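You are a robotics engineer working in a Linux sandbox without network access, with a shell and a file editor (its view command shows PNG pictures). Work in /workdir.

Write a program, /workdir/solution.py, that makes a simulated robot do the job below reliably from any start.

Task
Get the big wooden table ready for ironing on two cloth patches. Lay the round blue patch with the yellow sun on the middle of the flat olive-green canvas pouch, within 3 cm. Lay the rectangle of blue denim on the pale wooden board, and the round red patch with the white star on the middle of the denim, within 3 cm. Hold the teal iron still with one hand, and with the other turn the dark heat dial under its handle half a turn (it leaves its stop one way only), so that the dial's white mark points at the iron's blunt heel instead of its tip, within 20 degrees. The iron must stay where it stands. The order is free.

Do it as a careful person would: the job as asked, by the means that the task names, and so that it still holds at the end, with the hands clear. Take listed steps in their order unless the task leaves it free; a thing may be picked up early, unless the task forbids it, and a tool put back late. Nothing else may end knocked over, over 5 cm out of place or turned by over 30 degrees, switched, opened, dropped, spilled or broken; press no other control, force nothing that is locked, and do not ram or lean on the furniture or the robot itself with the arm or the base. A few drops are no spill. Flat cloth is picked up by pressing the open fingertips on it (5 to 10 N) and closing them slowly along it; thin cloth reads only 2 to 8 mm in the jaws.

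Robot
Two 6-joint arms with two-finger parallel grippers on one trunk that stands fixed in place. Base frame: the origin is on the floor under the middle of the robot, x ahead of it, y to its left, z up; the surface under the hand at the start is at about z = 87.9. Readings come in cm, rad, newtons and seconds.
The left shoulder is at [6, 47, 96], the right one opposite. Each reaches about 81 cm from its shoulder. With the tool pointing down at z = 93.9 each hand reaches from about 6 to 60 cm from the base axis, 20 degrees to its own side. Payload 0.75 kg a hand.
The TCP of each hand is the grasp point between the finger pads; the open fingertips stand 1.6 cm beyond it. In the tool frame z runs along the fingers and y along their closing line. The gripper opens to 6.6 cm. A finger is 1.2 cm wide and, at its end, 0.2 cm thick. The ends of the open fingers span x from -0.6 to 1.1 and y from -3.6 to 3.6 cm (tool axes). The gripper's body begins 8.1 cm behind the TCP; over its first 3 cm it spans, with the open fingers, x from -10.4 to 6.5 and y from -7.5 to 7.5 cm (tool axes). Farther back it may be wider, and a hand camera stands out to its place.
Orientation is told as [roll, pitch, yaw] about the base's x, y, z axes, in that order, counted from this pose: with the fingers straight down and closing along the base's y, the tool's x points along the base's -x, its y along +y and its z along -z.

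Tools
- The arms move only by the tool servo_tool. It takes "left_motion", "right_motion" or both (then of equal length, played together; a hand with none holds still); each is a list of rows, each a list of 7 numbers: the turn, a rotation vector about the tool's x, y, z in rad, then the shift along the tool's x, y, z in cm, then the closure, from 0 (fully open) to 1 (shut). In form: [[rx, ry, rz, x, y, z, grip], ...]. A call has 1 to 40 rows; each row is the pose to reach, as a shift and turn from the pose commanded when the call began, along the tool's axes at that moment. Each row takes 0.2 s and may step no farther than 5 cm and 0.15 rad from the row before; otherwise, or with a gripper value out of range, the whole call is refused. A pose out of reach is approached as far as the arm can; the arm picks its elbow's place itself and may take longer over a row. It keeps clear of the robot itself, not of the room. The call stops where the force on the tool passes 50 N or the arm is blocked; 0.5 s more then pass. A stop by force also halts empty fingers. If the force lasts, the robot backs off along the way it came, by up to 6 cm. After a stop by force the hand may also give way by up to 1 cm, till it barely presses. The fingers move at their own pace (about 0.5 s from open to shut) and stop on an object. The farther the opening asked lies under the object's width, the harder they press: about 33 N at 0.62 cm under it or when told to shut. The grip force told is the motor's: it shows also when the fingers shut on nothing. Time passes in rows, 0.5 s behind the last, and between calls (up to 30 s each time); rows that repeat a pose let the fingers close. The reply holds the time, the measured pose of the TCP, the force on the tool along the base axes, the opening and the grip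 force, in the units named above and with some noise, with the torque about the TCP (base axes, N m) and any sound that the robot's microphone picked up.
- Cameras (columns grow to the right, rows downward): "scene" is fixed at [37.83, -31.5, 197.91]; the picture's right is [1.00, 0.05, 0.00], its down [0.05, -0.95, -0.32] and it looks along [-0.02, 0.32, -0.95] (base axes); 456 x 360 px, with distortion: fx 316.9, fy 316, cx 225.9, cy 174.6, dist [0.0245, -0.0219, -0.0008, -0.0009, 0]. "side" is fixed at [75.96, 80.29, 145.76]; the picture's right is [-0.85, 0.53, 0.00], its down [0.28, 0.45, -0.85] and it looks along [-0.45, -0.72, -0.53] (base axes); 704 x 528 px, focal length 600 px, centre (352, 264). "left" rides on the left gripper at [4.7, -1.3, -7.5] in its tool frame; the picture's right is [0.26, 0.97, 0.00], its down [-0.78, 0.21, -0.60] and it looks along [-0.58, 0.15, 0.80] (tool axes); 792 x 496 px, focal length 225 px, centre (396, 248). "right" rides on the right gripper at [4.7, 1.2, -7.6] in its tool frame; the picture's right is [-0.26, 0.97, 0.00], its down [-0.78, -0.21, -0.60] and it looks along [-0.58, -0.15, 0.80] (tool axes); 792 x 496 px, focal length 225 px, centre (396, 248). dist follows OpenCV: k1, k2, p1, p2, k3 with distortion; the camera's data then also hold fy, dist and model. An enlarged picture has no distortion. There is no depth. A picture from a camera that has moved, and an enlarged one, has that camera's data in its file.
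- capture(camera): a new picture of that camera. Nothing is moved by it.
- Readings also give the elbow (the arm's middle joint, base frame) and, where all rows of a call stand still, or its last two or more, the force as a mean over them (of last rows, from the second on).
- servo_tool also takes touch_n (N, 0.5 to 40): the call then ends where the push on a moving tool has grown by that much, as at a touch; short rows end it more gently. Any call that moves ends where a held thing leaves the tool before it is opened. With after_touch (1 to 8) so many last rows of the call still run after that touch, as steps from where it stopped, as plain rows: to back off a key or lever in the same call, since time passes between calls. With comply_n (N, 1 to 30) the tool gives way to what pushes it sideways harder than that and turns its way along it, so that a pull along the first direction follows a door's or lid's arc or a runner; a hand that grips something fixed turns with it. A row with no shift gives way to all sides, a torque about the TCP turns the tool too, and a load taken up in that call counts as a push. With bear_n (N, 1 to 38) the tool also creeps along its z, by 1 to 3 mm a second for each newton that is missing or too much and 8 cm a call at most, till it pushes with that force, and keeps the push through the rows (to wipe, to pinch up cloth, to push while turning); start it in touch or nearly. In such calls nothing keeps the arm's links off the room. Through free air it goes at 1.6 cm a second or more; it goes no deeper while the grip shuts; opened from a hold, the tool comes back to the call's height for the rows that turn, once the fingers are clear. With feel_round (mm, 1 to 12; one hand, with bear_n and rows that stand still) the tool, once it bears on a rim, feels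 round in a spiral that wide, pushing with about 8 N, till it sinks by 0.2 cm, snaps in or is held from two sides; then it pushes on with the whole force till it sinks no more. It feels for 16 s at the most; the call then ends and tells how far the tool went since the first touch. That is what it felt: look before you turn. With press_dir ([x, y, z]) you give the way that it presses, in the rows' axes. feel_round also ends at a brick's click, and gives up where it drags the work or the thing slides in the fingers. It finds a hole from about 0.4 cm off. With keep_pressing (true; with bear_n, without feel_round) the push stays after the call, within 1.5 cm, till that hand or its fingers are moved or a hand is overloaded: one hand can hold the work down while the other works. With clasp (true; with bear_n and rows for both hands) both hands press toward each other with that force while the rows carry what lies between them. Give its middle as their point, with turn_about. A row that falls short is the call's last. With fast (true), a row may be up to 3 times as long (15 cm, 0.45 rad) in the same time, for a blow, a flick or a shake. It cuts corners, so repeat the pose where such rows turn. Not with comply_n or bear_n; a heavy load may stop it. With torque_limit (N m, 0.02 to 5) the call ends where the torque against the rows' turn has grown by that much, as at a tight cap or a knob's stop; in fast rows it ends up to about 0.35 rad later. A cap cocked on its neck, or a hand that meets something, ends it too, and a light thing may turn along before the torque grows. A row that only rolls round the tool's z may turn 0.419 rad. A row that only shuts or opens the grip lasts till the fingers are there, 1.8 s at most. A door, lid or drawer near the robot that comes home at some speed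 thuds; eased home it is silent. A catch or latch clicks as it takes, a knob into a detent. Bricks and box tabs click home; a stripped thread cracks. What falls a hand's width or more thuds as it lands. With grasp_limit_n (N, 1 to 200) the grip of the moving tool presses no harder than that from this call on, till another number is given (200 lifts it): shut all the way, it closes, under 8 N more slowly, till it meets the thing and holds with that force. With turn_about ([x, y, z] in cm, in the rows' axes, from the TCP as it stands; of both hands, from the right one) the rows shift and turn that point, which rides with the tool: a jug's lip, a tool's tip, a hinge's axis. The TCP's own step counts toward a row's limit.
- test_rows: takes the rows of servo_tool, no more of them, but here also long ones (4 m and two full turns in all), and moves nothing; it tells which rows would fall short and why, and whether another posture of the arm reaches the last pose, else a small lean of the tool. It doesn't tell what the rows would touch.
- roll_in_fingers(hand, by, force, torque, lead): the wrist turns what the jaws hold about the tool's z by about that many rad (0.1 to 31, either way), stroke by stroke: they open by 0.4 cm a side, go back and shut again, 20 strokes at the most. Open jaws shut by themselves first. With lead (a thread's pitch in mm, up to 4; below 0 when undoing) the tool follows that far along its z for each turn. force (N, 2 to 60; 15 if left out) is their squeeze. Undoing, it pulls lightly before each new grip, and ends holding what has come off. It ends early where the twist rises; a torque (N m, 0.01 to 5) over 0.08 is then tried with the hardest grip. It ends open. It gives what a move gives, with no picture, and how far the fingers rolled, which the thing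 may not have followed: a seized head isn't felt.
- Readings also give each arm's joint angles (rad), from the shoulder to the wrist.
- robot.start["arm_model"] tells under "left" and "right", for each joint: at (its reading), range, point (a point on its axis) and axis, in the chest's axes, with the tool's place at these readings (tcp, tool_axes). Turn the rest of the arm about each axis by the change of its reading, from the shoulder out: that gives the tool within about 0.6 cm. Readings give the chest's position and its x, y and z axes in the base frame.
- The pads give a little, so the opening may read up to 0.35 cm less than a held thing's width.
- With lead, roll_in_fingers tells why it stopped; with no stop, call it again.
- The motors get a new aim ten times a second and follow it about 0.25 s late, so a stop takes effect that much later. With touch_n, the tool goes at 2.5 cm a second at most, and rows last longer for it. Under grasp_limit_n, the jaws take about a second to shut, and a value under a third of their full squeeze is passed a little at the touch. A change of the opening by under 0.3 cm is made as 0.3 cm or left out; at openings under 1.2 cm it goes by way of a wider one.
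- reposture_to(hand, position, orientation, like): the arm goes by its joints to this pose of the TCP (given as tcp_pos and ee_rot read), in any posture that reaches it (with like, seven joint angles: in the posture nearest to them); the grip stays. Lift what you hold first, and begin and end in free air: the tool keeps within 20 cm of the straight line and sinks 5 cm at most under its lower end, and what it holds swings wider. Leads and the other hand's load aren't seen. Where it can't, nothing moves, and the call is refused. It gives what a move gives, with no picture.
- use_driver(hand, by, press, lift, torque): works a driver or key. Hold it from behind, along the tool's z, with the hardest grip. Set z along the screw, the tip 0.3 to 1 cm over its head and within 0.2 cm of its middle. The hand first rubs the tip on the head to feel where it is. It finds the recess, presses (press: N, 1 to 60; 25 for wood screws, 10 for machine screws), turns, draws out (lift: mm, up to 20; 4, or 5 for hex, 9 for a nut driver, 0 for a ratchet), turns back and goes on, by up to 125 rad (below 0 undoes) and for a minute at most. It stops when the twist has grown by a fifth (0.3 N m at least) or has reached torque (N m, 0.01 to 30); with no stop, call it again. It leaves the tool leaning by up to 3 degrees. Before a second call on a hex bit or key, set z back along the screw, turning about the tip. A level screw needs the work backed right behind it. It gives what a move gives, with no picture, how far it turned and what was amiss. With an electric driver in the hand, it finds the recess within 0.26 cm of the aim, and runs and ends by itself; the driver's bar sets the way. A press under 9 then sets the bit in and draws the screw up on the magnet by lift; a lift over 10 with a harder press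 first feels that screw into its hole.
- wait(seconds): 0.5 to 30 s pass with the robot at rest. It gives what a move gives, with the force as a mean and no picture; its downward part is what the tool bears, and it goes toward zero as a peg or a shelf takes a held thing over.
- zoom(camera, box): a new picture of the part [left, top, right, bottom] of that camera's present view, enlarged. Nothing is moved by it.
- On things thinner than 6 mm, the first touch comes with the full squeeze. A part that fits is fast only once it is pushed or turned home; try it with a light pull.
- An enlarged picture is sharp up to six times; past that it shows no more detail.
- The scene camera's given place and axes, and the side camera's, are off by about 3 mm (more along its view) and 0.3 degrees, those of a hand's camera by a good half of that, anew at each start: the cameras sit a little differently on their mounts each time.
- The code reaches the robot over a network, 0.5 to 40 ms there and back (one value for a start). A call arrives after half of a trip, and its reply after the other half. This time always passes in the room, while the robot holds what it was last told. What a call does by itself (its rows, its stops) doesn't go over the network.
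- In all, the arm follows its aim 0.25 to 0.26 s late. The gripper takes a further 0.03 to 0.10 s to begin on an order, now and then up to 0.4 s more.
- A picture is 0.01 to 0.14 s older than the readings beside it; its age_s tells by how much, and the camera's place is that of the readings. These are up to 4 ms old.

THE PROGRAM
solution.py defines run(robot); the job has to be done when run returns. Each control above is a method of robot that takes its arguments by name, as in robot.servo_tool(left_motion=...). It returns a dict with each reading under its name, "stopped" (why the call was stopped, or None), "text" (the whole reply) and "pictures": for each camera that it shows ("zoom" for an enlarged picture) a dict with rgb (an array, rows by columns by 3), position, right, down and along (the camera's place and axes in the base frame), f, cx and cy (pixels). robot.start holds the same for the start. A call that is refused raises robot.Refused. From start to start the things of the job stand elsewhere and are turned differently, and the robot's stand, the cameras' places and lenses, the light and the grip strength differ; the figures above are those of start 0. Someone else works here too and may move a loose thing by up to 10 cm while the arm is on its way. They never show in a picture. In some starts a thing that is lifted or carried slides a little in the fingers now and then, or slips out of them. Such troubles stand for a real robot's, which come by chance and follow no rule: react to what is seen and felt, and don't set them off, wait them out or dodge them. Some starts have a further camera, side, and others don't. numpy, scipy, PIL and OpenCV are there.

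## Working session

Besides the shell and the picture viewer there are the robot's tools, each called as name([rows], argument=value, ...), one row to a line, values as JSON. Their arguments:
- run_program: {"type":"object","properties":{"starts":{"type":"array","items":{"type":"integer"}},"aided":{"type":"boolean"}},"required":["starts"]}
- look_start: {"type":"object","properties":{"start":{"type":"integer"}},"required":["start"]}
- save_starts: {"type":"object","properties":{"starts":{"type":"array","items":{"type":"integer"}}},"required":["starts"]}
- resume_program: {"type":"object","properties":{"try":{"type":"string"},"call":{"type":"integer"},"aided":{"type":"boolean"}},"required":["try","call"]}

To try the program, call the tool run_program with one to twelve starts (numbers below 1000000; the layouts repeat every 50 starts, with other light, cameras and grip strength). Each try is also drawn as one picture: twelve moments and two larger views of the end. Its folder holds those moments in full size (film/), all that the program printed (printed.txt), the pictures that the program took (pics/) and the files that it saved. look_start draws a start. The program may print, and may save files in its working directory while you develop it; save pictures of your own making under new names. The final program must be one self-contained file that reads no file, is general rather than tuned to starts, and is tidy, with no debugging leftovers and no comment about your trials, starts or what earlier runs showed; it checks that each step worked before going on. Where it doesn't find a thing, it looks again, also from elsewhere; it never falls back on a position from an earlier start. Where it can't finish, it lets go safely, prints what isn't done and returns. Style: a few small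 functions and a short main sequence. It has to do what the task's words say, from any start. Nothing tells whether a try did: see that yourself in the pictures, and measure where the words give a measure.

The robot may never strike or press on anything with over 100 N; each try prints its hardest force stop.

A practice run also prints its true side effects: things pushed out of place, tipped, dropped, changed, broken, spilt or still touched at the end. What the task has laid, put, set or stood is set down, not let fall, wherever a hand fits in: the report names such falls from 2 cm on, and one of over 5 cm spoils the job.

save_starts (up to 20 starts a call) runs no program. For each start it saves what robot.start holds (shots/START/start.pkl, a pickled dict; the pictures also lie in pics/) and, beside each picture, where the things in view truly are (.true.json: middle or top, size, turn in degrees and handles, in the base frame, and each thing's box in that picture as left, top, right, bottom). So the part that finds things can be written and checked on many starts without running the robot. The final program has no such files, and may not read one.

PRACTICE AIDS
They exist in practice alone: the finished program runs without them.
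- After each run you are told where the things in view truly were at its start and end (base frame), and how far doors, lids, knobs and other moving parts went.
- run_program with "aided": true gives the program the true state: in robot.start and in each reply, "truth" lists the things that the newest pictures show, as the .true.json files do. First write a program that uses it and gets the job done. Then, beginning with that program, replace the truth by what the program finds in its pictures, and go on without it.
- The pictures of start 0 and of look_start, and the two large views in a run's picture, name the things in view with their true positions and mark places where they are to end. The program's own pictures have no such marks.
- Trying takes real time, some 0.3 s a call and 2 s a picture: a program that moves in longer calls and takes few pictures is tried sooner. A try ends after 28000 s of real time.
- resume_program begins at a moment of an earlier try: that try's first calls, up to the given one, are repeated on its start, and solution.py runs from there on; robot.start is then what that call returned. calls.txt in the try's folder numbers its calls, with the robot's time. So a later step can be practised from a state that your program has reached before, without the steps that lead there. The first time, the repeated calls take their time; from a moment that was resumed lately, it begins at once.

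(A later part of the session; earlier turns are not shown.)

```bash
cd /workdir && cat src/c_arm.py src/d_work.py src/h_main.py
```

```text
# ---------------------------------------------------------------- the arms

UPPER_ARM, UPPER_ARM_LEAN, FOREARM, HAND = 30.587, 0.196, 30.0, 19.97
# The joints' ranges, less the postures with a straight elbow or wrist.
LOWEST = np.array([-3.0, -1.8, 0.5, -3.0, 0.15, -3.0])
HIGHEST = np.array([3.0, 1.2, 2.95, 3.0, 2.15, 3.0])
# How far the six joints' readings and the shoulder's x, y and z in the survey are apt to be off.
DOUBTS = np.array([0.02, 0.02, 0.02, 0.04, 0.04, 0.04, 0.6, 0.6, 0.6])
OPEN, THINNEST = 6.6, 0.08  # what the jaws read when open, and at the least when they hold something
TIPS = np.array([0, 0, 1.6])
CAMERA = np.array([4.7, 0, -7.5])
# Balls (x, y, z, radius) that fill half a finger, counted from its pad, the rest of the hand and the shoulder.
FINGER_BALLS = np.array([(0.4, 0.1, 1.4, 0.2), (0.6, 0.5, 0, 0.5), (1.1, 1.3, -1.7, 0.55), (1.3, 0.9, -2.4, 0.55),
                         (1.6, 2.1, -3.3, 0.55), (2.1, 2.2, -4.8, 0.55), (1.2, 1.8, -6.3, 1.1)])
HAND_BALLS = np.array([*((0, y, -8.7, 2.2) for y in (-6, -3, 0, 3, 6)), (5.3, -1, -8.3, 1.6), (5.3, 1, -8.3, 1.6),
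                       (-9.2, -1.2, -12.3, 3.2), (-9.2, 1.2, -12.3, 3.2),
                       *((0, 0, z, 3.8) for z in (-12, -16, -20))])
SHOULDER_BALLS = np.array([(0, 0, 0, 7.5), (0, 0, -7, 7.5)])


def pointing(heading, dip=np.pi / 2, roll=0.0):
    """Tool axes with the fingers along `heading`, `dip` below level; unrolled, the camera is underneath."""
    return about_z(heading) @ about_y(np.pi / 2 + dip) @ about_z(roll)


def gaps(balls, others):
    """How far each ball is from the nearest of the others."""
    apart = norm(balls[..., :, None, :3] - others[..., None, :, :3], axis=-1)
    return (apart - others[..., None, :, 3]).min(-1) - balls[..., 3]


class Arm:
    """One arm. Its joint angles and poses are the readings, put right by what the hand's camera has seen."""

    def __init__(self, robot, side):
        self.robot, self.side, self.reading = robot, side, robot.start
        self.sign = 1 if side == "left" else -1
        self.shoulder = np.array([6.0, 47.0 * self.sign, 96.0])
        self.offsets, self.last_seen = np.zeros(6), None
        self.leads = np.zeros(6)  # from -1 to 1: where each joint's command stands within its slack
        self.opening = OPEN
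        self.loads = ()  # the room taken by what it has last gripped to carry, as corners in the tool's axes

    def read(self, name):
        return np.array(self.reading[f"{self.side}_{name}"])

    @property
    def joints(self):
        signs = (-self.sign, 1, 1, -self.sign, 1, -self.sign)
        return self.read("joint angles")[[0, 1, 3, 4, 5, 6]] * signs + self.offsets

    @property
    def read_pose(self):
        return frame(Rotation.from_euler("xyz", self.read("ee_rot")).as_matrix() @ pointing(0), self.read("tcp_pos"))

    @property
    def pose(self):
        return self.forward(self.joints)

    @property
    def holds(self):
        return self.opening == 0 and self.read("finger_gap") > THINNEST and self.read("gripper_force") > 2

    def calibrate(self, seen):
        """Change the joints' offsets and the shoulder's place as little as explains where the hand is seen."""
        def change(pose):
            return np.r_[(pose - self.pose)[:3, 3], turn_of(pose @ inv(self.pose))]

        for _ in range(2):
            gains = np.array([change(self.forward(self.joints + step)) / 1e-4 for step in 1e-4 * np.eye(6)])
            gains = np.c_[gains.T, np.eye(6, 3)] * DOUBTS
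            update = DOUBTS * (gains.T @ np.linalg.solve(gains @ gains.T + 1e-6 * np.eye(6), change(seen)))
            self.offsets, self.shoulder = self.offsets + update[:6], self.shoulder + update[6:]
        self.last_seen = seen

    def elbow(self, joints):
        return self.shoulder + UPPER_ARM * about_z(joints[0]) @ about_y(joints[1] + UPPER_ARM_LEAN) @ UP

    def forward(self, joints):
        waist, lift, bend, roll, pitch, spin = joints
        forearm = about_z(waist) @ about_y(lift + bend)
        hand = forearm @ about_z(roll) @ about_y(pitch) @ about_z(spin)
        return frame(hand, self.elbow(joints) + (FOREARM * forearm + HAND * hand) @ UP)

    def inverse(self, pose):
        """The joint angles for a pose; beyond the arm's reach they have a straight elbow."""
        wrist = placed(pose, -HAND * UP) - self.shoulder
        fold = np.arccos(min((wrist @ wrist - UPPER_ARM ** 2 - FOREARM ** 2) / (2 * UPPER_ARM * FOREARM), 1))
        lift = np.arccos(wrist[2] / norm(wrist)) - np.arctan2(np.sin(fold), UPPER_ARM / FOREARM + np.cos(fold))
        rest = (about_z(heading_of(wrist)) @ about_y(lift + fold)).T @ pose[:3, :3]
        return np.array([heading_of(wrist), lift - UPPER_ARM_LEAN, fold + UPPER_ARM_LEAN, heading_of(rest[:, 2]),
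                         np.arccos(np.clip(rest[2, 2], -1, 1)), np.arctan2(rest[2, 1], -rest[2, 0])])

    def balls(self, joints, opening=OPEN):
        """Balls that fill the hand and the forearm; the first eight are the fingers' ends."""
        pose = self.forward(joints)
        fingers = (FINGER_BALLS[:, None] + (0, opening / 2, 0, 0)) * [(x, y, 1, 1) for x in (1, -1) for y in (1, -1)]
        hand = np.r_[fingers.reshape(-1, 4), HAND_BALLS]
        forearm = np.linspace(placed(pose, -HAND * UP), self.elbow(joints), 7)
        return np.r_[np.c_[placed(pose, hand[:, :3]), hand[:, 3]], np.c_[forearm, np.full(7, 3.3)]]

    def blinkers(self):
        """What stands before the hand's camera, as corners of convex bodies: the fingers and what they hold."""
        balls = self.balls(self.joints, self.read("finger_gap"))[:20, None]
        corners = balls[..., :3] + balls[..., 3:] * np.r_[np.eye(3), -np.eye(3)]
        held = [placed(self.pose, load) for load in self.loads if self.holds]
        return [np.vstack(corners[::2]), np.vstack(corners[1::2]), *held]

    def take_up_slack(self, path, pressing):
        """A joint that turns back stands still till its command has crossed the slack: add that to the path."""
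        reach = norm((placed(self.pose, -HAND * UP) - self.shoulder)[:2])
        slack = np.array([2, 2 + 0.36 * reach, 8, 4, 4, 2]) / 1000
        first = self.leads
        for last, joints in zip([self.joints, *path], path):
            self.leads = np.clip(self.leads + (joints - last) / 0.002, -1, 1)
            if pressing:
                self.leads[1] = 1
            yield joints + slack * (self.leads - first)

    def play(self, path, openings=None, **options):
        """Go through a list of joint angles; a call that ends early or elsewhere is a setback."""
        openings = np.broadcast_to(self.opening if openings is None else openings, len(path))
        marks = [(self.forward(self.joints - self.offsets), self.opening)]
        for joints, opening in zip(self.take_up_slack(path, "bear_n" in options), openings):
            last, pose = marks[-1][0], self.forward(joints - self.offsets)
            count = int(way(last, pose) / 2.6) + 1
            marks += [(between(last, pose, (k + 1) / count), opening) for k in range(count)]
        for first in range(0, len(marks) - 1, 40):
            (start, _), *part = marks[first:first + 41]
            steps = [(inv(start) @ pose, opening) for pose, opening in part]
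            rows = np.array([[*turn_of(step), *step[:3, 3], 1 - opening / OPEN] for step, opening in steps])
            self.reading = self.robot.servo_tool(**{f"{self.side}_motion": rows.tolist()}, **options)
            end, self.opening = part[-1]
            if self.reading["stopped"] or way(self.forward(self.joints - self.offsets), end) > 5.5:
                raise Setback(f"the {self.side} arm was stopped: {self.reading['stopped'] or 'it fell short'}")

    def follow(self, poses, openings=None, **options):
        self.play([self.inverse(pose) for pose in poses], openings, **options)

    def glide(self, pose, stride=1.5, point=(0, 0, 0), **options):
        """Take a point of the hand straight to where it is at a pose, by about `stride` a row."""
        shares = eased(int(way(self.pose, pose) / stride) + 2)
        self.follow([between(self.pose, pose, share, point) for share in shares], **options)

    def settle(self, pose):
        """Glide to a pose, and again while the soft joints rest a little off it."""
        for _ in range(3):
            self.glide(pose, stride=1.0)
            if not 0.2 < norm((pose - self.pose)[:3, 3]) < 2:
                break
        if way(self.pose, pose) > 1.3:
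            raise Setback(f"the {self.side} hand did not get where it was sent")

    def lift_off(self, height):
        """Rise by the shoulder alone, so that fingertips that were pressing do not skid."""
        angle = height / norm((self.pose[:3, 3] - self.shoulder)[:2])
        self.play([self.joints - share * angle * np.eye(6)[1] for share in eased(5)])

    def sink_to(self, height):
        """Go down to a height by small steps. At a touch, take back the last one, which eases it without a rise."""
        friction = 9.0
        for _ in range(12):
            before = self.pose[2, 3]
            if before < height + 0.05:
                break
            self.follow([shifted(self.pose, max(height - before, -0.2) * UP)] * 8)
            push = self.read("contact_force")[2]
            if push > friction + 3:
                self.leads = -self.leads
                self.follow([shifted(self.pose, 0.3 * UP)] * 3)
                break
            if self.pose[2, 3] < before - 0.1:
                friction = push

    def bearing(self, force):
        """The options with which a call presses down."""
        return {"bear_n": force, "press_dir": (-self.pose[2, :3]).tolist()}

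    def touch_down(self, force):
        self.follow([self.pose] * 10, **self.bearing(force))

    def set_jaws(self, opening, rows=1, **options):
        self.follow([self.pose] * rows, np.linspace(self.opening, opening, rows + 1)[1:], **options)

    def grip(self, what, force, least, most, *loads):
        """Shut the jaws and check that they have met something of the right width."""
        self.loads = loads
        self.set_jaws(0, grasp_limit_n=force)
        self.check_grip(what, least, most)

    def check_grip(self, what, least, most):
        if not least <= self.read("finger_gap") <= most:
            raise Setback(f"the {what} is not in the jaws, which read {self.read('finger_gap'):.1f} cm")


# ---------------------------------------------------------------- the workplace

NOMINAL_HEIGHT = 88.0  # the table's height in the survey; each hand's camera finds its own height above it


class Workplace:
    """Both arms and what is known of the things on the table."""

    def __init__(self, robot):
        self.robot = robot
        self.arms = [Arm(robot, "left"), Arm(robot, "right")]
        self.things = {"table": find_table(self.capture("scene"), NOMINAL_HEIGHT)}
        self.missing = list(SHAPES)
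        self.dial_turn, self.mark_seen = 0.0, False
        self.nudges = {"pouch": [], "board": []}  # where the thing and this base under it were before each nudge

    def __getitem__(self, name):
        if name in self.missing:
            raise Setback(f"the {name} is nowhere to be seen")
        return self.things[name]

    def __delitem__(self, name):
        del self.things[name]
        self.missing.append(name)

    def capture(self, camera):
        return View(self.robot.capture(camera=camera)["pictures"][camera])

    def zoom(self, camera, box):
        return View(self.robot.zoom(camera=camera, box=box)["pictures"]["zoom"])

    def survey(self):
        """Take the hands out of the way and find everything anew, if need be with the hands' cameras."""
        for arm in self.arms:
            self.park(arm)
        self.search_scene()
        for arm in self.arms:
            if self.missing:
                self.travel(arm, frame(pointing(0, 1.7), arm.shoulder + (25, -24 * arm.sign, 16)))
                self.search(self.look(arm), lambda box: self.hand_view(arm, box))
                self.park(arm)

    def search_scene(self):
        self.missing = ["table", *SHAPES]
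        self.search(self.capture("scene"), lambda box: self.zoom("scene", box))

    def search(self, view, enlarge):
        """Look for the missing things, twice over, since one may only show when it is known what lies on it."""
        for name in 2 * self.missing:
            if name in self.missing and (thing := self.find(name, view, enlarge)):
                self.things[name] = thing
                self.missing.remove(name)

    def find(self, name, view, enlarge):
        """The thing at the likeliest place in a view at which an enlarged picture shows it, or None."""
        if name == "table":
            table = find_table(view, NOMINAL_HEIGHT)
            return table if table.match > 0.55 and table.seen > 0.3 else None
        covers = [thing.corners for thing in self.things.values() if name in BASES.get(thing.name, ())]
        for guess in filter(None, (self.things.get(name), *candidates(view.without(covers), name, NOMINAL_HEIGHT))):
            box = view.box_round(placed(guess.pose, slab(*np.ptp(SHAPES[name][0][1], axis=0)[:2] + 8, 0, 8)))
            close_up = box and enlarge(box).without(covers)
            if close_up and is_plain_to_see(close_up, thing := self.fit_at_rest(close_up, guess)):
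                return thing
        return None

    def fit_at_rest(self, view, guess):
        """Fit a thing as it would lie there. At the very rim of another one it may lean on that or not."""
        def fitted(margin):
            thing = fit_close_up(view, self.rested(guess, view, margin))
            return fit_close_up(view, self.rested(thing, view, margin))

        if guess.name not in BASES:
            return fit_close_up(view, guess)
        return max(map(fitted, (-0.7, 0.3)), key=lambda thing: thing.match + thing.tilt[2, 2])

    def rested(self, thing, view, margin):
        """A copy of a flat thing, tilted and moved along the line of sight to lie as low as it can."""
        at, sight = thing.at, view.pose[:3, 3] - thing.at
        spots = np.vstack(np.linspace(0, Thing(thing.name, (0, 0, 0), thing.yaw).rim, 15))
        bases = [self.things[name] for name in ("pouch", "board", *BASES[thing.name]) if name in self.things]
        for _ in range(4):
            ground = np.full(len(spots), NOMINAL_HEIGHT)
            for base in bases:
                ground = np.maximum(ground, base.top[2] * (base.beyond_rim(at + spots) < margin))
            rise_x, rise_y, height = linprog(UP, -spots - UP, -ground, bounds=(None, None)).x
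            at = at + sight * (height - at[2]) / sight[2]
        return Thing(thing.name, at, thing.yaw, Rotation.from_rotvec((rise_y, -rise_x, 0)).as_matrix())

    def hand_view(self, arm, box=None):
        view = self.capture(arm.side) if box is None else self.zoom(arm.side, box)
        view.pose = arm.pose @ inv(arm.read_pose) @ view.pose
        return view.without(arm.blinkers())

    def look(self, arm, *targets, at_edge=False):
        """Put the hand's pose and the targets' places right by the hand's camera; other things are landmarks.

        For work at the table's edge, that is put right as well.
        """
        view = self.hand_view(arm)
        mount = inv(view.pose) @ arm.pose
        things = [*targets, *(thing for thing in self.things.values() if thing not in targets)]
        plays = [1 if thing in targets else 0.3 for thing in things]
        guesses = [] if arm.last_seen is None else [(arm.pose, min(0.3 + way(arm.last_seen, arm.pose) / 50, 0.65))]
        for pose, doubt in (*guesses, (arm.read_pose, 1)):
            view.pose = pose @ inv(mount)
            view.pose, found = fit_hand_view(view, things, plays, doubt)
            if all(thing.match > (0.52 if thing.name == "iron" else 0.4) and thing.seen > 0.08
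                   for thing in found[:len(targets)]):
                break
        else:
            raise Moved(f"the {things[0].name} is not where it was")
        for thing, fitted in zip(things, found):
            if thing in targets or (at_edge and thing.name == "table" and fitted.match > 0.4):
                thing.at, thing.yaw = fitted.at, fitted.yaw
        arm.calibrate(view.pose @ mount)
        return view

    def clearance(self, balls):
        """How far each ball is from the table and the things on it."""
        return np.min([thing.distance(balls[..., :3]) for thing in self.things.values()], axis=0) - balls[..., 3]

    def ease(self, arm, *poses, opening=OPEN):
        """A score for how freely an arm can go through these poses; below 0 it cannot."""
        path = np.array([arm.inverse(pose) for pose in poses])
        leeway = np.minimum(path - LOWEST, HIGHEST - path).min()
        if leeway < 0 or abs(np.diff(path, axis=0)).max() > 2.5:
            return -np.inf
        balls = np.array([arm.balls(joints, opening)[8:] for joints in path])
        room = min(self.clearance(balls).min(), gaps(balls, SHOULDER_BALLS + np.r_[arm.shoulder, 0]).min())
        return min(room, 3) + 10 * min(leeway, 0.3) if room > 0.3 else -np.inf

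    def travel(self, arm, pose, room=3.0):
        """Go to a pose by the joints, with the shoulder raised just enough to keep clear of everything."""
        start, end = arm.joints, arm.inverse(pose)
        other = next(other.balls(other.joints) for other in self.arms if other is not arm)

        def route(lift):
            shares = eased(int(max(abs(end - start).sum() / 0.09, 45 * lift)) + 3)[:, None]
            across = np.clip((shares - lift / 3) / (1 - 2 * lift / 3), 0, 1)
            raised = np.minimum(3 * np.minimum(shares, 1 - shares), lift)
            return start + across * (end - start) - raised * np.eye(6)[1]

        def freedom(path):
            balls = np.array([arm.balls(joints) for joints in path])
            free = np.minimum(self.clearance(balls), gaps(balls, other)).min(1)
            return min(free.min(), room, 0.9 * free[0], 0.9 * free[-1])

        lift = max(np.arange(0, 0.8, 0.06), key=lambda lift: freedom(route(lift)) - lift)
        arm.play(route(lift))

    def approach(self, arm, thing, pose, offsets):
        """Come up to a pose that goes with a thing, by way of offsets from it, and look at each but the last."""
        relative = inv(thing.pose) @ pose
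        self.travel(arm, shifted(pose, offsets[0]))
        for offset in offsets[1:]:
            self.look(arm, thing)
            arm.settle(shifted(thing.pose @ relative, offset))

    def withdraw(self, arm):
        """Let go what a hand holds, draw it back along its fingers and open it."""
        if arm.holds:
            arm.set_jaws(OPEN)
        if self.clearance(arm.balls(arm.joints)).min() < 4:
            arm.glide(shifted(arm.pose, -7 * arm.pose[:3, 2]), stride=0.8)
        arm.set_jaws(OPEN)

    def park(self, arm):
        pose = frame(pointing(0.8 * arm.sign, 1.47), arm.shoulder + (16, 17 * arm.sign, 20))
        if norm((pose - arm.pose)[:3, 3]) > 4:
            self.travel(arm, pose)

    def arm_for(self, *things):
        return min(self.arms, key=lambda arm: max(norm(thing.at - arm.shoulder) for thing in things))


def best(options, score, what):
    scores = [score(option) for option in options]
    if max(scores, default=-np.inf) == -np.inf:
        raise Setback(f"there is no room or reach to {what}")
    return options[np.argmax(scores)]


# ---------------------------------------------------------------- the job

STEPS = ["dial", "blue patch", "denim", "red patch"]
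MOST_TRIES = 7


def off_centre(work, name):
    """How far a thing lies from the middle of what it belongs on."""
    base = BASES[name][-1]
    return np.inf if {name, base} & set(work.missing) else norm((work[name].at - work[base].at)[:2])


def is_done(work, step):
    if step == "dial":
        return work.mark_seen and abs(work.dial_turn - np.pi) < np.radians(12)
    if step == "denim":  # it only has to lie well on the board
        return off_centre(work, step) < 4.8 and work["board"].beyond_rim(work[step].at) < -4
    return off_centre(work, step) < 2.4


def lay(work, name):
    """Bring a thing to the middle of its base, in the way that suits it and where it lies."""
    thing, *bases = (work[part] for part in (name, *BASES[name]))
    if bases[0].beyond_rim(bases[-1].at) > -2:
        raise Setback(f"the {bases[-1].name} is not on the {bases[0].name}")
    if thing.tilt[2, 2] < np.cos(0.11):
        nudge(work, thing, 3 * toward(heading_of(thing.tilt[:, 2])))  # off what it leans on
    elif bases[-1].beyond_rim(thing.at) < 2 and thing.at[2] > NOMINAL_HEIGHT + 1:
        nudge(work, thing, bases[-1].at - thing.at)
    else:
        carry_over(work, name)


def let_go(work):
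    """Free both hands, the empty or else the lower one first."""
    for arm in sorted(work.arms, key=lambda arm: (arm.holds, arm.pose[2, 3])):
        if arm.holds and arm.loads:
            put_aside(work, arm)
        work.withdraw(arm)


def run(robot):
    work = Workplace(robot)
    tries = dict.fromkeys(STEPS, 0)
    for _ in range(MOST_TRIES * (len(STEPS) + 1)):
        try:
            let_go(work)
            work.survey()
            steps = [step for step in STEPS if tries[step] < MOST_TRIES and not is_done(work, step)]
            if not steps:
                break
            tries[steps[0]] += 1
            if steps[0] == "dial":
                turn_dial(work)
            else:
                lay(work, steps[0])
        except (Setback, robot.Refused) as setback:
            print(f"Setback: {setback}.")
    undone = [step for step in STEPS if not is_done(work, step)]
    print(f"Not done: {', '.join(undone)}." if undone else "The table is ready for ironing.")
```

```bash
cd /workdir && dev/lk 068_start210 0 400 | head -120
```

```text
2 1.0 r set_jaws<withdraw 1 [ 0. -0. -0. 0.] [30.0,-46.99,115.79] F [-2.2,0.4,-2.0] gap 6.59 0.0 
3 1.7 l set_jaws<withdraw 1 [ 0. 0. -0. 0.] [30.39,18.18,119.35] F [-3.6,5.1,-7.6] gap 6.59 0.1 
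4 10.3 l travel<park 40 [ 4.7 43.4 2.6 0. ] [26.03,61.97,116.64] F [9.9,6.7,11.2] gap 6.59 0.0 
5 13.1 l travel<park 11 [1.8 4.4 0.8 0. ] [21.73,64.24,115.54] F [7.9,7.6,11.2] gap 6.59 0.1 
 err [-0.3 0.2 -0.5] [ 32 7 10 -21 2 27]
6 16.6 r travel<park 15 [ 8.1 -16.9 -0.2 0. ] [21.97,-64.15,115.68] F [7.7,-5.5,7.5] gap 6.59 0.2 
 err [-0. -0.1 -0.3] [-16 7 5 15 0 -11]
SURVEY 16.7 16.1 13.6 0 ? 
14 41.5 r travel<approach 40 [ 1.6 38.4 4.5 0. ] [48.42,-36.59,111.48] F [-18.7,-0.7,-8.0] gap 6.59 0.2 
15 48.0 r travel<approach 29 [17.8 7.1 20.2 0. ] [45.04,-9.49,105.74] F [-11.5,-6.7,-1.6] gap 6.59 0.0 
 err [ 0.3 0.2 -1.4] [ 8 19 -6 -37 -9 3]
 look 7 [ 0.6 -0.1 -0.5] [-0.3 0.8 1.9] iron m0.79 s0.82 at [41.3 4.2] 81 d0.2 true [41.1,4.1,96.3] yaw 82.0 tilt 0 |tab 0.8 0.4
17 51.8 r glide<settle 6 [ 0.7 -1.1 3.2 0. ] [42.98,-7.19,102.83] F [23.9,11.7,2.1] gap 6.59 0.0 
 err [-0.1 -0.2 -0.2] [-2 3 1 0 10 1]
18 52.7 r glide<settle 2 [ 0.4 0.2 -0.1 0. ] [42.91,-6.96,102.88] F [6.4,1.0,-5.0] gap 6.59 0.1 
 err [-0.2 0.1 -0.1] [ 3 1 3 2 3 -3]
19 53.6 r glide<settle 2 [ 0.1 0.3 -0.6 0. ] [43.2,-7.03,103.2] F [0.7,0.5,-7.1] gap 6.59 0.1 
 err [ 0.1 -0. 0.1] [ 0 -5 1 -4 -7 0]
 look 8 [-0.1 -0. -0.1] [ 0.2 0.1 -0. ] iron m0.77 s0.80 at [41.3 4.1] 81 d0.1 true [41.1,4.1,96.3] yaw 82.0 tilt 0 |tab 0.8 0.4
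21 56.3 r glide<settle 5 [-2.9 0.1 4.6 0. ] [42.35,-5.27,101.02] F [1.0,-1.0,4.5] gap 6.59 0.2 
 err [ 0.2 -0. 0.2] [ -1 2 -12 -3 4 3]
22 57.2 r glide<settle 2 [ 0.8 -0.4 -0.5 0. ] [42.16,-5.16,100.84] F [13.4,7.2,2.9] gap 6.59 0.0 
 err [ 0. -0. -0.] [ 0 3 -5 -1 4 3]
 look 9 [-0. 0. 0.1] [ 0.3 -0.4 -0.1] iron m0.65 s0.72 at [41.3 4.1] 81 d0.0 true [41.1,4.1,96.3] yaw 82.0 tilt 0 |tab 0.7 0.3
24 60.1 r glide<settle 6 [-1.1 0. 5.1 0. ] [40.26,-1.99,98.49] F [3.8,1.4,6.0] gap 6.59 0.0 
 err [-0.1 0. -0. ] [ 0 -3 7 2 -5 -2]
25 61.8 r set_jaws<grip 1 [ 0. 0. -0. 1.] [40.29,-2.0,98.34] F [-4.1,-2.6,3.4] gap 3.49 18.0 
26 62.7 l set_jaws 1 [ 0. 0. -0. 0.2] [21.71,64.23,115.52] F [5.5,6.2,8.4] gap 5.29 0.0 
27 71.8 l travel<approach 40 [ -0.9 -27. 7.8 0.2] [42.11,46.47,108.79] F [1.3,-1.0,7.5] gap 5.29 0.1 
28 79.1 l travel<approach 34 [-26.8 -16.1 -25. 0.2] [30.7,8.62,104.14] F [-0.3,-2.2,5.7] gap 5.29 0.0 
 err [ 0.3 -0. -1.4] [ 3 37 5 17 12 -9]
 look 10 [-0.5 -1. -1.1] [ 1.9 -3.1 -2. ] iron m0.83 s0.81 at [41.1 4. ] 82 d0.3 true [41.1,4.1,96.3] yaw 81.0 tilt 0 |tab 0.9 0.4
30 83.0 l glide<settle 6 [-2.5 -0.6 3.6 0.2] [33.08,8.48,100.63] F [-1.3,-1.7,5.2] gap 5.29 0.0 
 err [-0.2 -0.1 -0. ] [-7 5 -2 1 8 0]
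31 83.9 l glide<settle 2 [ 1.2 -0.3 -0.4 0.2] [33.34,8.63,100.51] F [2.9,-16.5,-4.7] gap 5.29 0.1 
 err [ 0.1 -0. -0.2] [ 2 3 0 0 -5 -2]
 look 11 [0.4 0. 0.2] [-0.1 0.4 -0. ] iron m0.72 s0.88 at [41.3 4. ] 82 d0.2 true [41.1,4.1,96.3] yaw 81.0 tilt 0 |tab 0.8 0.3
33 86.3 l glide<settle 5 [-1. 0.5 4.2 0.2] [36.54,7.73,98.96] F [-6.2,13.1,1.9] gap 5.29 0.1 
 err [0.1 0. 0.2] [ 2 -6 0 -6 -6 3]
34 87.2 l glide<settle 2 [-0.3 -0.1 -0.1 0.2] [36.61,7.67,98.86] F [-0.7,6.2,3.9] gap 5.29 0.1 
 err [0.1 0. 0.1] [ 2 0 0 7 0 -5]
 look 12 [-0.1 -0.1 0. ] [ 0.1 -0.2 0.1] iron m0.75 s0.80 at [41.2 4. ] 81 d0.0 true [41.1,4.1,96.3] yaw 81.0 tilt 0 |tab 0.7 0.4
36 89.9 l glide<settle 5 [0.6 0.1 3.5 0.2] [39.71,6.9,97.98] F [-7.2,13.0,1.8] gap 5.29 0.0 
 err [-0.2 0.1 -0.2] [-6 2 4 0 12 -2]
37 90.8 l glide<settle 2 [ 1.2 0. -0.3 0.2] [39.87,6.78,97.85] F [-4.5,4.5,-6.6] gap 5.29 0.0 
 err [-0.1 -0.1 -0.3] [ 0 4 0 -2 -6 8]
38 91.7 l glide<settle 2 [ 0.9 -0.3 -0.3 0.2] [40.01,6.9,98.22] F [1.5,-1.0,-7.4] gap 5.29 0.0 
 err [0.1 0. 0.1] [ 4 -2 0 0 -6 -3]
 look 13 [-0. -0.2 0.1] [-0.1 -0. -0. ] iron m0.76 s0.61 at [41.2 3.9] 82 d0.1 true [41.1,4.1,96.3] yaw 81.0 tilt 0 |tab 0.8 0.3
 MARK 14 2 exp 0 true 0.0
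41 94.9 l swing 7 [-2. 0.6 0.4 0.2] [39.74,6.46,98.27] F [-4.5,17.1,-0.2] gap 5.29 0.1 
 err [-0.1 -0. 0.3] [-1 -4 0 0 2 -1]
 look 15 [ 0.1 0.1 -0.1] [ 0.1 0.2 -0.5] iron m0.74 s0.74 at [41.3 3.8] 81 d0.1 true [41.1,4.1,96.3] yaw 81.0 tilt 0 |tab 0.8 0.2
 MARK 16 0 exp 2 true 0.0
44 97.1 l glide<settle 2 [-0.4 0.1 0.2 0.2] [39.79,6.31,97.83] F [-5.2,16.3,0.9] gap 5.29 0.1 
 err [ 0.1 -0.1 0.1] [ 0 3 -8 -1 5 0]
45 99.6 l touch_down<stroke 10 [ 0. 0. -0. 0.2] [39.84,6.01,96.79] F [-2.3,4.9,9.0] gap 5.4 2.5 
46 100.7 l set_jaws<grip 1 [ 0. 0. -0. 1.] [39.97,6.25,96.78] F [-3.6,9.5,8.3] gap 4.03 18.3 
47 105.2 l swing<stroke 15 [ 1.9 -1.2 -0.1 1. ] [40.27,7.21,97.11] F [-1.0,-3.5,-0.7] gap 0.0 0.1 stopped in row 15 (left hand): the held thing left the tool; the commanded po
SETBACK the left arm was stopped: stopped in row 15 (left hand): the held thing left the tool; the commanded pose is now the measured one
48 107.8 l glide<withdraw 10 [-0.2 -0.3 -7.1 1. ] [34.68,10.62,98.54] F [7.0,-13.3,-4.6] gap 0.0 0.0 
 err [ 0. -0.2 -0.6] [-4 19 -4 -6 8 -2]
49 108.9 l set_jaws<withdraw 1 [-0. -0. 0. 0.] [34.67,10.66,98.5] F [6.2,-11.2,-6.4] gap 6.59 0.2 
50 109.8 r set_jaws<withdraw 1 [0. 0. 0. 0.] [40.96,-2.53,98.3] F [-2.9,-1.9,-1.8] gap 6.59 0.0 
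51 112.3 r glide<withdraw 10 [ 1.9 -0.3 -8.5 0. ] [43.78,-7.86,102.62] F [-1.1,0.9,-7.8] gap 6.59 0.1 
 err [-0. -0.1 0.7] [ -1 -12 0 1 1 -7]
52 113.0 r set_jaws<withdraw 1 [-0. 0. -0. 0.] [43.78,-7.86,102.62] F [-0.3,1.3,-8.6] gap 6.59 0.1 
53 122.1 l travel<park 40 [ 11.2 -42.9 -22.1 0. ] [40.19,57.87,112.65] F [1.3,0.2,-8.5] gap 6.59 0.1 
54 130.7 l travel<park 40 [17.9 -3.4 -4.2 0. ] [22.23,63.82,115.92] F [-3.0,-5.1,-5.0] gap 6.59 0.1 
 err [-0.3 0.9 -0.7] [ 64 28 1 -36 3 39]
55 139.6 r travel<park 40 [-15.2 -20.8 -37.9 0. ] [40.35,-52.97,113.23] F [14.7,-4.0,7.8] gap 6.59 0.1 
56 145.5 r travel<park 27 [ 3.7 -19.3 -9.8 0. ] [21.5,-64.95,116.06] F [6.4,-9.1,9.1] gap 6.59 0.2 
 err [-0.6 -0.7 -0.3] [-97 14 -1 68 11 -77]
73 162.2 l travel<survey 39 [ 24.8 -33.9 3.9 0. ] [29.86,22.84,112.64] F [-6.8,6.4,-4.2] gap 6.59 0.0 
 err [-0.1 0.3 -0.3] [ 0 -5 17 9 -1 4]
 look 32 [-0.7 0. 0.4] [-1.3 0.1 -1.7] table m0.99 s0.53 at [32.4 -0. ] -6 d0.0 true -
85 177.1 l travel<park 38 [ 9.4 39.9 -4.1 0. ] [22.05,63.08,116.06] F [7.6,7.5,12.3] gap 6.59 0.2 
 err [-0.2 -0.2 -0.2] [ 4 -8 14 -6 -2 4]
86 185.7 r travel<survey 39 [25. 36.1 2.9 0. ] [31.25,-22.1,111.55] F [-10.1,-10.1,-9.3] gap 6.59 0.1 
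 err [ 0. 0.6 -0.8] [ 18 22 0 -10 -5 17]
 look 43 [ 0.1 -0.2 0.3] [-0.4 0.2 0. ] table m0.88 s0.59 at [32. 0.] -6 d0.4 true -
98 201.4 r travel<park 39 [ 8.9 -42.1 -4. 0. ] [22.14,-64.02,116.08] F [8.6,-6.8,11.5] gap 6.59 0.1 
 err [-0.3 0.3 -0.1] [ -7 -13 15 7 -1 -8]
SURVEY 16.7 16.1 13.6 32 ? iron 
SETBACK the iron is nowhere to be seen
99 202.1 l set_jaws<withdraw 1 [0. 0. 0. 0.] [22.04,63.08,116.06] F [7.7,7.9,10.6] gap 6.59 0.0 
100 202.8 r set_jaws<withdraw 1 [ 0. -0. 0. 0.] [22.11,-64.03,116.09] F [8.5,-6.1,11.1] gap 6.59 0.2 
117 219.7 l travel<survey 39 [ 24.2 -33.8 3.1 0. ] [30.4,22.57,111.64] F [-11.2,10.9,-9.4] gap 6.59 0.1 
 err [-0.1 -0.3 -0.8] [-19 16 9 17 -1 -18]
 look 69 [-0.1 0. -0. ] [ 0.1 -0.1 0.1] table m0.91 s0.46 at [32.3 0. ] -6 d0.1 true -
129 235.3 l travel<park 39 [ 8.3 40.7 -3.5 0. ] [22.17,63.12,116.1] F [8.0,7.8,10.1] gap 6.59 0.1 
 err [-0.1 -0.2 -0.2] [ 3 -8 12 -8 -3 -1]
130 243.8 r travel<survey 39 [24.6 35.4 0.7 0. ] [31.29,-22.24,111.42] F [-6.6,-8.4,-5.9] gap 6.59 0.1 
 err [ 0.1 0.3 -0.9] [ 15 21 3 -18 0 14]
 look 80 [ 0. -0. 0.1] [ 0.1 0.1 -0.2] table m0.96 s0.59 at [32.1 0. ] -6 d0.3 true -
142 259.8 r travel<park 39 [ 9. -42.1 -4. 0. ] [22.06,-64.15,115.88] F [8.9,-7.2,11.4] gap 6.59 0.1 
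 err [-0.3 0.2 -0.4] [-11 -9 20 8 -3 -8]
SURVEY 16.7 16.1 13.6 32 ? iron 
SETBACK the iron is nowhere to be seen
143 260.6 l set_jaws<withdraw 1 [-0. 0. 0. 0.] [22.16,63.12,116.1] F [8.2,8.0,10.2] gap 6.59 0.1 
144 261.3 r set_jaws<withdraw 1 [ 0. -0. 0. 0.] [22.06,-64.15,115.88] F [7.9,-6.5,11.5] gap 6.59 0.1 
SURVEY 16.7 16.1 13.6 32 ? 
157 289.7 r travel<approach 40 [ 7.6 40.4 4.8 0. ] [46.43,-31.74,109.8] F [-15.3,-1.7,-6.5] gap 6.59 0.1 
158 295.0 r travel<approach 24 [14.3 1.4 15.9 0. ] [43.13,-10.93,106.08] F [-15.3,-8.1,-3.8] gap 6.59 0.1 
 err [ 0.1 0.2 -1.3] [ 7 16 2 -24 -11 4]
 look 102 [ 0.1 0. -0.1] [-0.4 0.2 -0.3] iron m0.81 s0.87 at [42.7 3.4] 74 d0.3 true [42.5,3.2,96.3] yaw 75.0 tilt 0 |tab 1.0 0.5
160 297.6 r glide<settle 6 [-1.7 -0.3 4.2 0. ] [42.18,-8.44,102.87] F [2.8,-0.7,6.7] gap 6.59 0.1 
 err [-0.1 -0.1 -0. ] [ 0 -2 4 0 1 -1]
 look 103 [-0.1 -0.1 -0.2] [ 0. -0. -0.] iron m0.78 s0.82 at [42.7 3.3] 74 d0.1 true [42.5,3.2,96.3] yaw 75.0 tilt 0 |tab 1.0 0.4
162 300.0 r glide<settle 4 [-0.5 0.3 2.8 0. ] [41.76,-6.42,100.46] F [-14.5,-10.6,-0.4] gap 6.59 0.1 
 err [-0.1 -0. -0.4] [ 0 5 0 -4 5 4]
163 300.9 r glide<settle 2 [ 1.9 -0.3 -1.3 0. ] [41.93,-6.26,100.67] F [7.8,3.6,-5.7] gap 6.59 0.2 
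 err [ 0. 0.1 -0.1] [ 2 1 -1 0 -4 -2]
 look 104 [-0.1 -0.1 -0.3] [ 0.4 0. -0.1] iron m0.78 s0.76 at [42.7 3.1] 74 d0.2 true [42.5,3.2,96.3] yaw 75.0 tilt 0 |tab 1.0 0.3
165 303.7 r glide<settle 6 [-1.1 0.1 5.1 0. ] [41.02,-2.73,99.21] F [-13.6,-13.0,1.0] gap 6.59 0.0 
 err [0.2 0. 0.5] [-1 -5 -6 -1 -2 7]
166 304.9 r glide<settle 2 [-1. -0.5 0.5 0. ] [40.81,-2.77,98.57] F [-1.9,-1.5,4.3] gap 6.59 0.1 
 err [-0.1 -0. -0.2] [ 0 1 3 1 1 -6]
167 305.8 r glide<settle 2 [ 1.3 0.3 -0.8 0. ] [40.95,-2.55,99.05] F [-12.1,-8.2,-3.1] gap 6.59 0.1 
 err [0. 0.2 0.3] [ 2 1 -11 -1 1 3]
```

View /workdir/runs/068_start210/film.png

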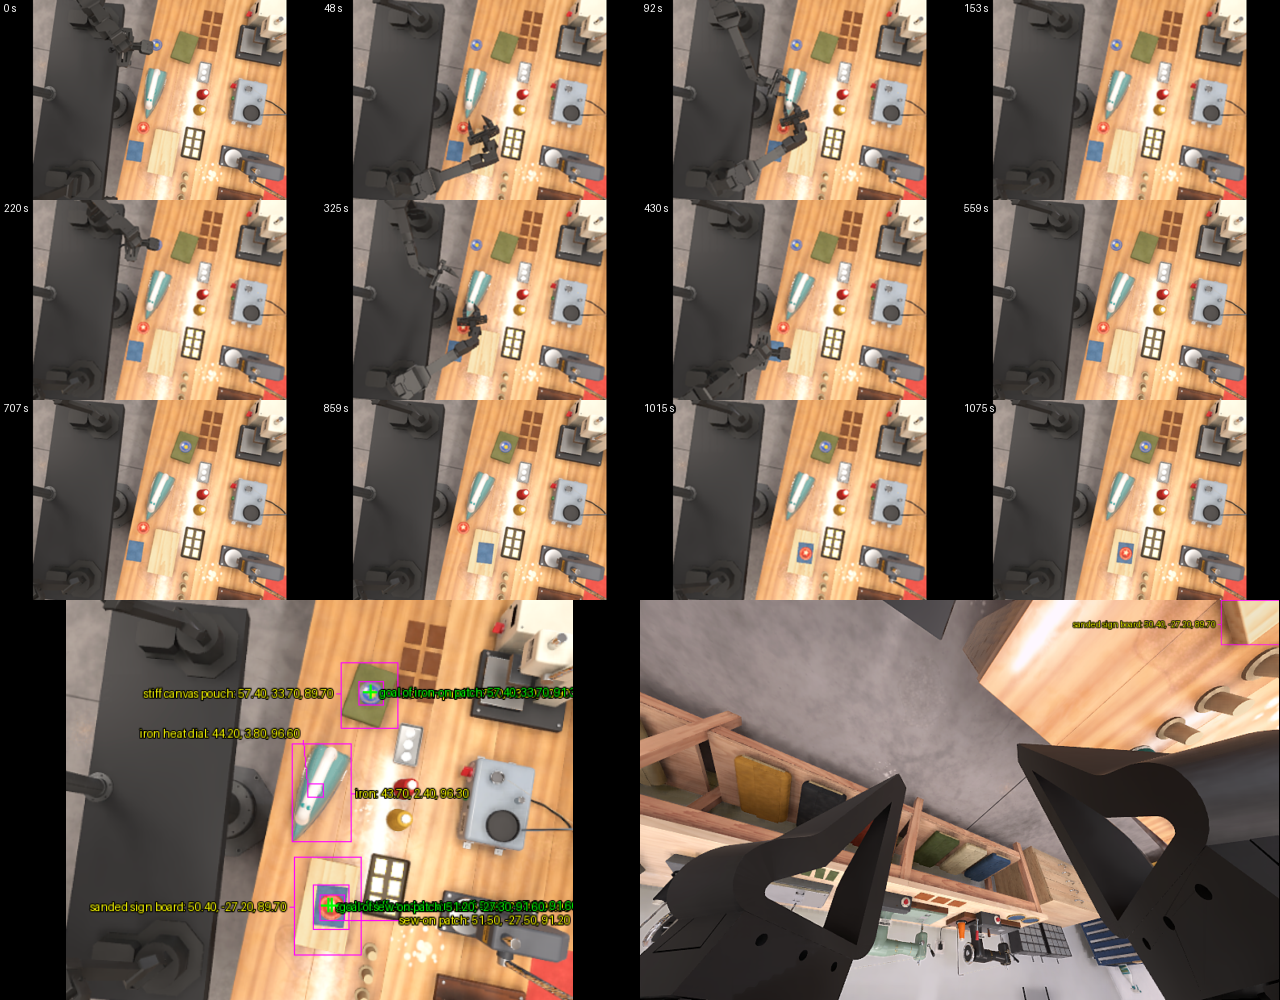

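```bash
cd /workdir && ls -d runs/*start10 runs/*start60 runs/*start110 runs/*start160 runs/*start260 runs/*start210 2>/dev/null; for r in $(ls -d runs/*start10 runs/*start60 runs/*start110 runs/*start160 runs/*start260 2>/dev/null); do echo $r; grep MARK $r/log.txt | tail -3; done; dev/lk 068_start210 167 230 | grep -v "^ err" | head -70
```

```text
runs/022_start10
runs/023_start10
runs/047_start10
runs/049_start10
runs/053_start10
runs/053_start60
runs/060_start110
runs/067_start210
runs/068_start210
runs/022_start10
   MARK 14 0 exp 0 true 0.0
   MARK 16 0 exp 0 true 0.0
runs/023_start10
   MARK 34 154 exp 152 true 152.0
   MARK 36 152 exp 154 true 152.0
   MARK 38 180 exp 178 true 179.5
runs/047_start10
   MARK 32 140 exp 142 true 140.8
   MARK 34 182 exp 172 true 179.6
   MARK 36 None exp 182 true 179.7
runs/049_start10
runs/053_start10
runs/053_start60
runs/060_start110
   MARK 36 150 exp 152 true 151.3
   MARK 38 180 exp 178 true 180.1
   MARK 40 None exp 180 true 180.1
167 305.8 r glide<settle 2 [ 1.3 0.3 -0.8 0. ] [40.95,-2.55,99.05] F [-12.1,-8.2,-3.1] gap 6.59 0.1 
168 307.3 r set_jaws<grip 1 [-0. 0. 0. 1.] [40.97,-2.56,99.03] F [-4.3,-4.7,0.6] gap 3.46 18.2 
169 308.2 l set_jaws 1 [-0. 0. -0. 0.2] [22.12,63.08,116.07] F [7.6,7.4,11.5] gap 5.26 0.1 
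170 317.2 l travel<approach 40 [ -2. -24.8 8.6 0.2] [42.05,48.01,109.6] F [1.7,-0.6,6.7] gap 5.26 0.1 
171 324.8 l travel<approach 35 [-27.8 -17.5 -23.3 0.2] [32.34,9.19,104.74] F [0.1,-0.1,6.3] gap 5.26 0.1 
 look 105 [ 0.1 0. -0.4] [-0.5 -1. 1. ] iron m0.81 s0.82 at [42.4 3. ] 75 d0.2 true [42.5,3.2,96.3] yaw 75.0 tilt 0 |tab 0.8 0.4
173 327.6 l glide<settle 7 [-2.5 -0.1 4.3 0.2] [35.25,8.25,100.6] F [-0.6,3.4,4.3] gap 5.26 0.1 
 look 106 [0.3 0. 0.1] [0.1 0.2 0.2] iron m0.74 s0.85 at [42.5 3.1] 75 d0.1 true [42.5,3.2,96.3] yaw 75.0 tilt 0 |tab 0.8 0.3
175 330.1 l glide<settle 5 [0. 0.3 3.7 0.2] [38.33,7.2,99.01] F [-8.4,11.6,1.0] gap 5.26 0.1 
 look 107 [ 0.1 -0.1 0.1] [-0. -0. 0.] iron m0.76 s0.81 at [42.5 3.1] 75 d0.0 true [42.5,3.2,96.3] yaw 75.0 tilt 0 |tab 0.8 0.4
177 332.8 l glide<settle 5 [0.4 0.1 3.5 0.2] [41.61,5.97,98.16] F [-7.2,11.3,2.6] gap 5.26 0.1 
 look 108 [ 0. -0.1 0.1] [0.1 0.4 0.2] iron m0.73 s0.64 at [42.5 3. ] 75 d0.1 true [42.5,3.2,96.3] yaw 75.0 tilt 0 |tab 0.7 0.3
 MARK 109 6 exp 32 true 0.0
180 336.1 l swing 7 [-0.3 0.5 -0.1 0.2] [41.47,5.64,97.88] F [-5.4,16.0,0.2] gap 5.26 0.0 
 look 110 [ 0.1 0. -0. ] [-0.1 -0.1 -0.6] iron m0.80 s0.74 at [42.5 2.9] 74 d0.1 true [42.5,3.2,96.3] yaw 75.0 tilt 0 |tab 1.0 0.2
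 MARK 111 0 exp 6 true 0.0
183 338.3 l glide<settle 2 [-0.6 -0.3 0. 0.2] [41.27,5.64,97.73] F [2.7,-3.2,5.1] gap 5.26 0.1 
184 340.8 l touch_down<stroke 10 [0. 0. 0. 0.2] [41.33,5.55,96.79] F [2.6,-5.4,7.6] gap 5.26 0.1 
185 341.9 l set_jaws<grip 1 [-0. -0. -0. 1.] [41.32,5.61,96.81] F [-0.8,1.7,6.8] gap 4.03 18.4 
186 346.4 l swing<stroke 17 [ 2.5 -1. -0.2 1. ] [41.86,6.61,97.58] F [1.1,-0.4,2.9] gap 0.0 13.6 stopped in row 17 (left hand): the held thing left the tool; the commanded pos
SETBACK the left arm was stopped: stopped in row 17 (left hand): the held thing left the tool; the commanded pose is now the measured one
187 348.9 l glide<withdraw 10 [-0.1 -0.2 -7. 1. ] [36.53,10.33,99.02] F [8.7,-12.4,-4.9] gap 0.0 13.4 
188 350.1 l set_jaws<withdraw 1 [-0. -0. 0. 0.] [36.47,10.28,99.08] F [8.4,-11.5,-4.7] gap 6.59 0.0 
189 351.0 r set_jaws<withdraw 1 [-0. 0. 0. 0.] [41.84,-3.15,99.01] F [0.0,0.1,1.0] gap 6.59 0.1 
190 353.5 r glide<withdraw 10 [ 0.2 -0.3 -7.6 0. ] [42.98,-9.15,102.12] F [14.9,9.9,-3.3] gap 6.59 0.1 
191 354.2 r set_jaws<withdraw 1 [ 0. 0. -0. 0.] [42.98,-9.15,102.12] F [15.4,9.8,-2.4] gap 6.59 0.0 
192 363.3 l travel<park 40 [ 9.1 -43.3 -25. 0. ] [42.99,58.93,112.28] F [2.0,0.3,-9.0] gap 6.59 0.2 
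193 371.8 l travel<park 40 [19.2 -5.2 -6.1 0. ] [22.53,64.28,115.74] F [-6.3,-6.4,-12.1] gap 6.59 0.1 
194 372.5 l travel<park 1 [-0. 0. 0. 0.] [22.55,64.28,115.73] F [-3.3,-3.3,-1.3] gap 6.59 0.0 
195 381.5 r travel<park 40 [-15.8 -11.8 -42. 0. ] [38.34,-54.53,112.91] F [15.0,-4.8,7.2] gap 6.59 0.0 
196 386.8 r travel<park 24 [ 2.8 -16.4 -10.1 0. ] [21.69,-65.1,116.51] F [9.2,-8.2,8.6] gap 6.59 0.0 
213 403.5 l travel<survey 39 [ 25.4 -34. 3.9 0. ] [30.1,22.67,112.28] F [-9.9,9.4,-9.4] gap 6.59 0.1 
 look 127 [-0.6 0. 0.2] [-0.7 -0.1 -1.2] table m0.87 s0.54 at [32.3 0. ] -6 d0.1 true -
225 418.6 l travel<park 38 [ 9.3 40.3 -4.1 0. ] [21.95,63.26,115.85] F [7.9,6.9,11.1] gap 6.59 0.1 
226 427.1 r travel<survey 39 [25.2 36.2 2.2 0. ] [31.27,-22.26,111.72] F [-8.9,-10.6,-8.6] gap 6.59 0.0 
 look 138 [ 0.1 -0.2 0.5] [-0.2 -0.4 0.1] table m1.00 s0.59 at [31.9 0.1] -5 d0.5 true -
```

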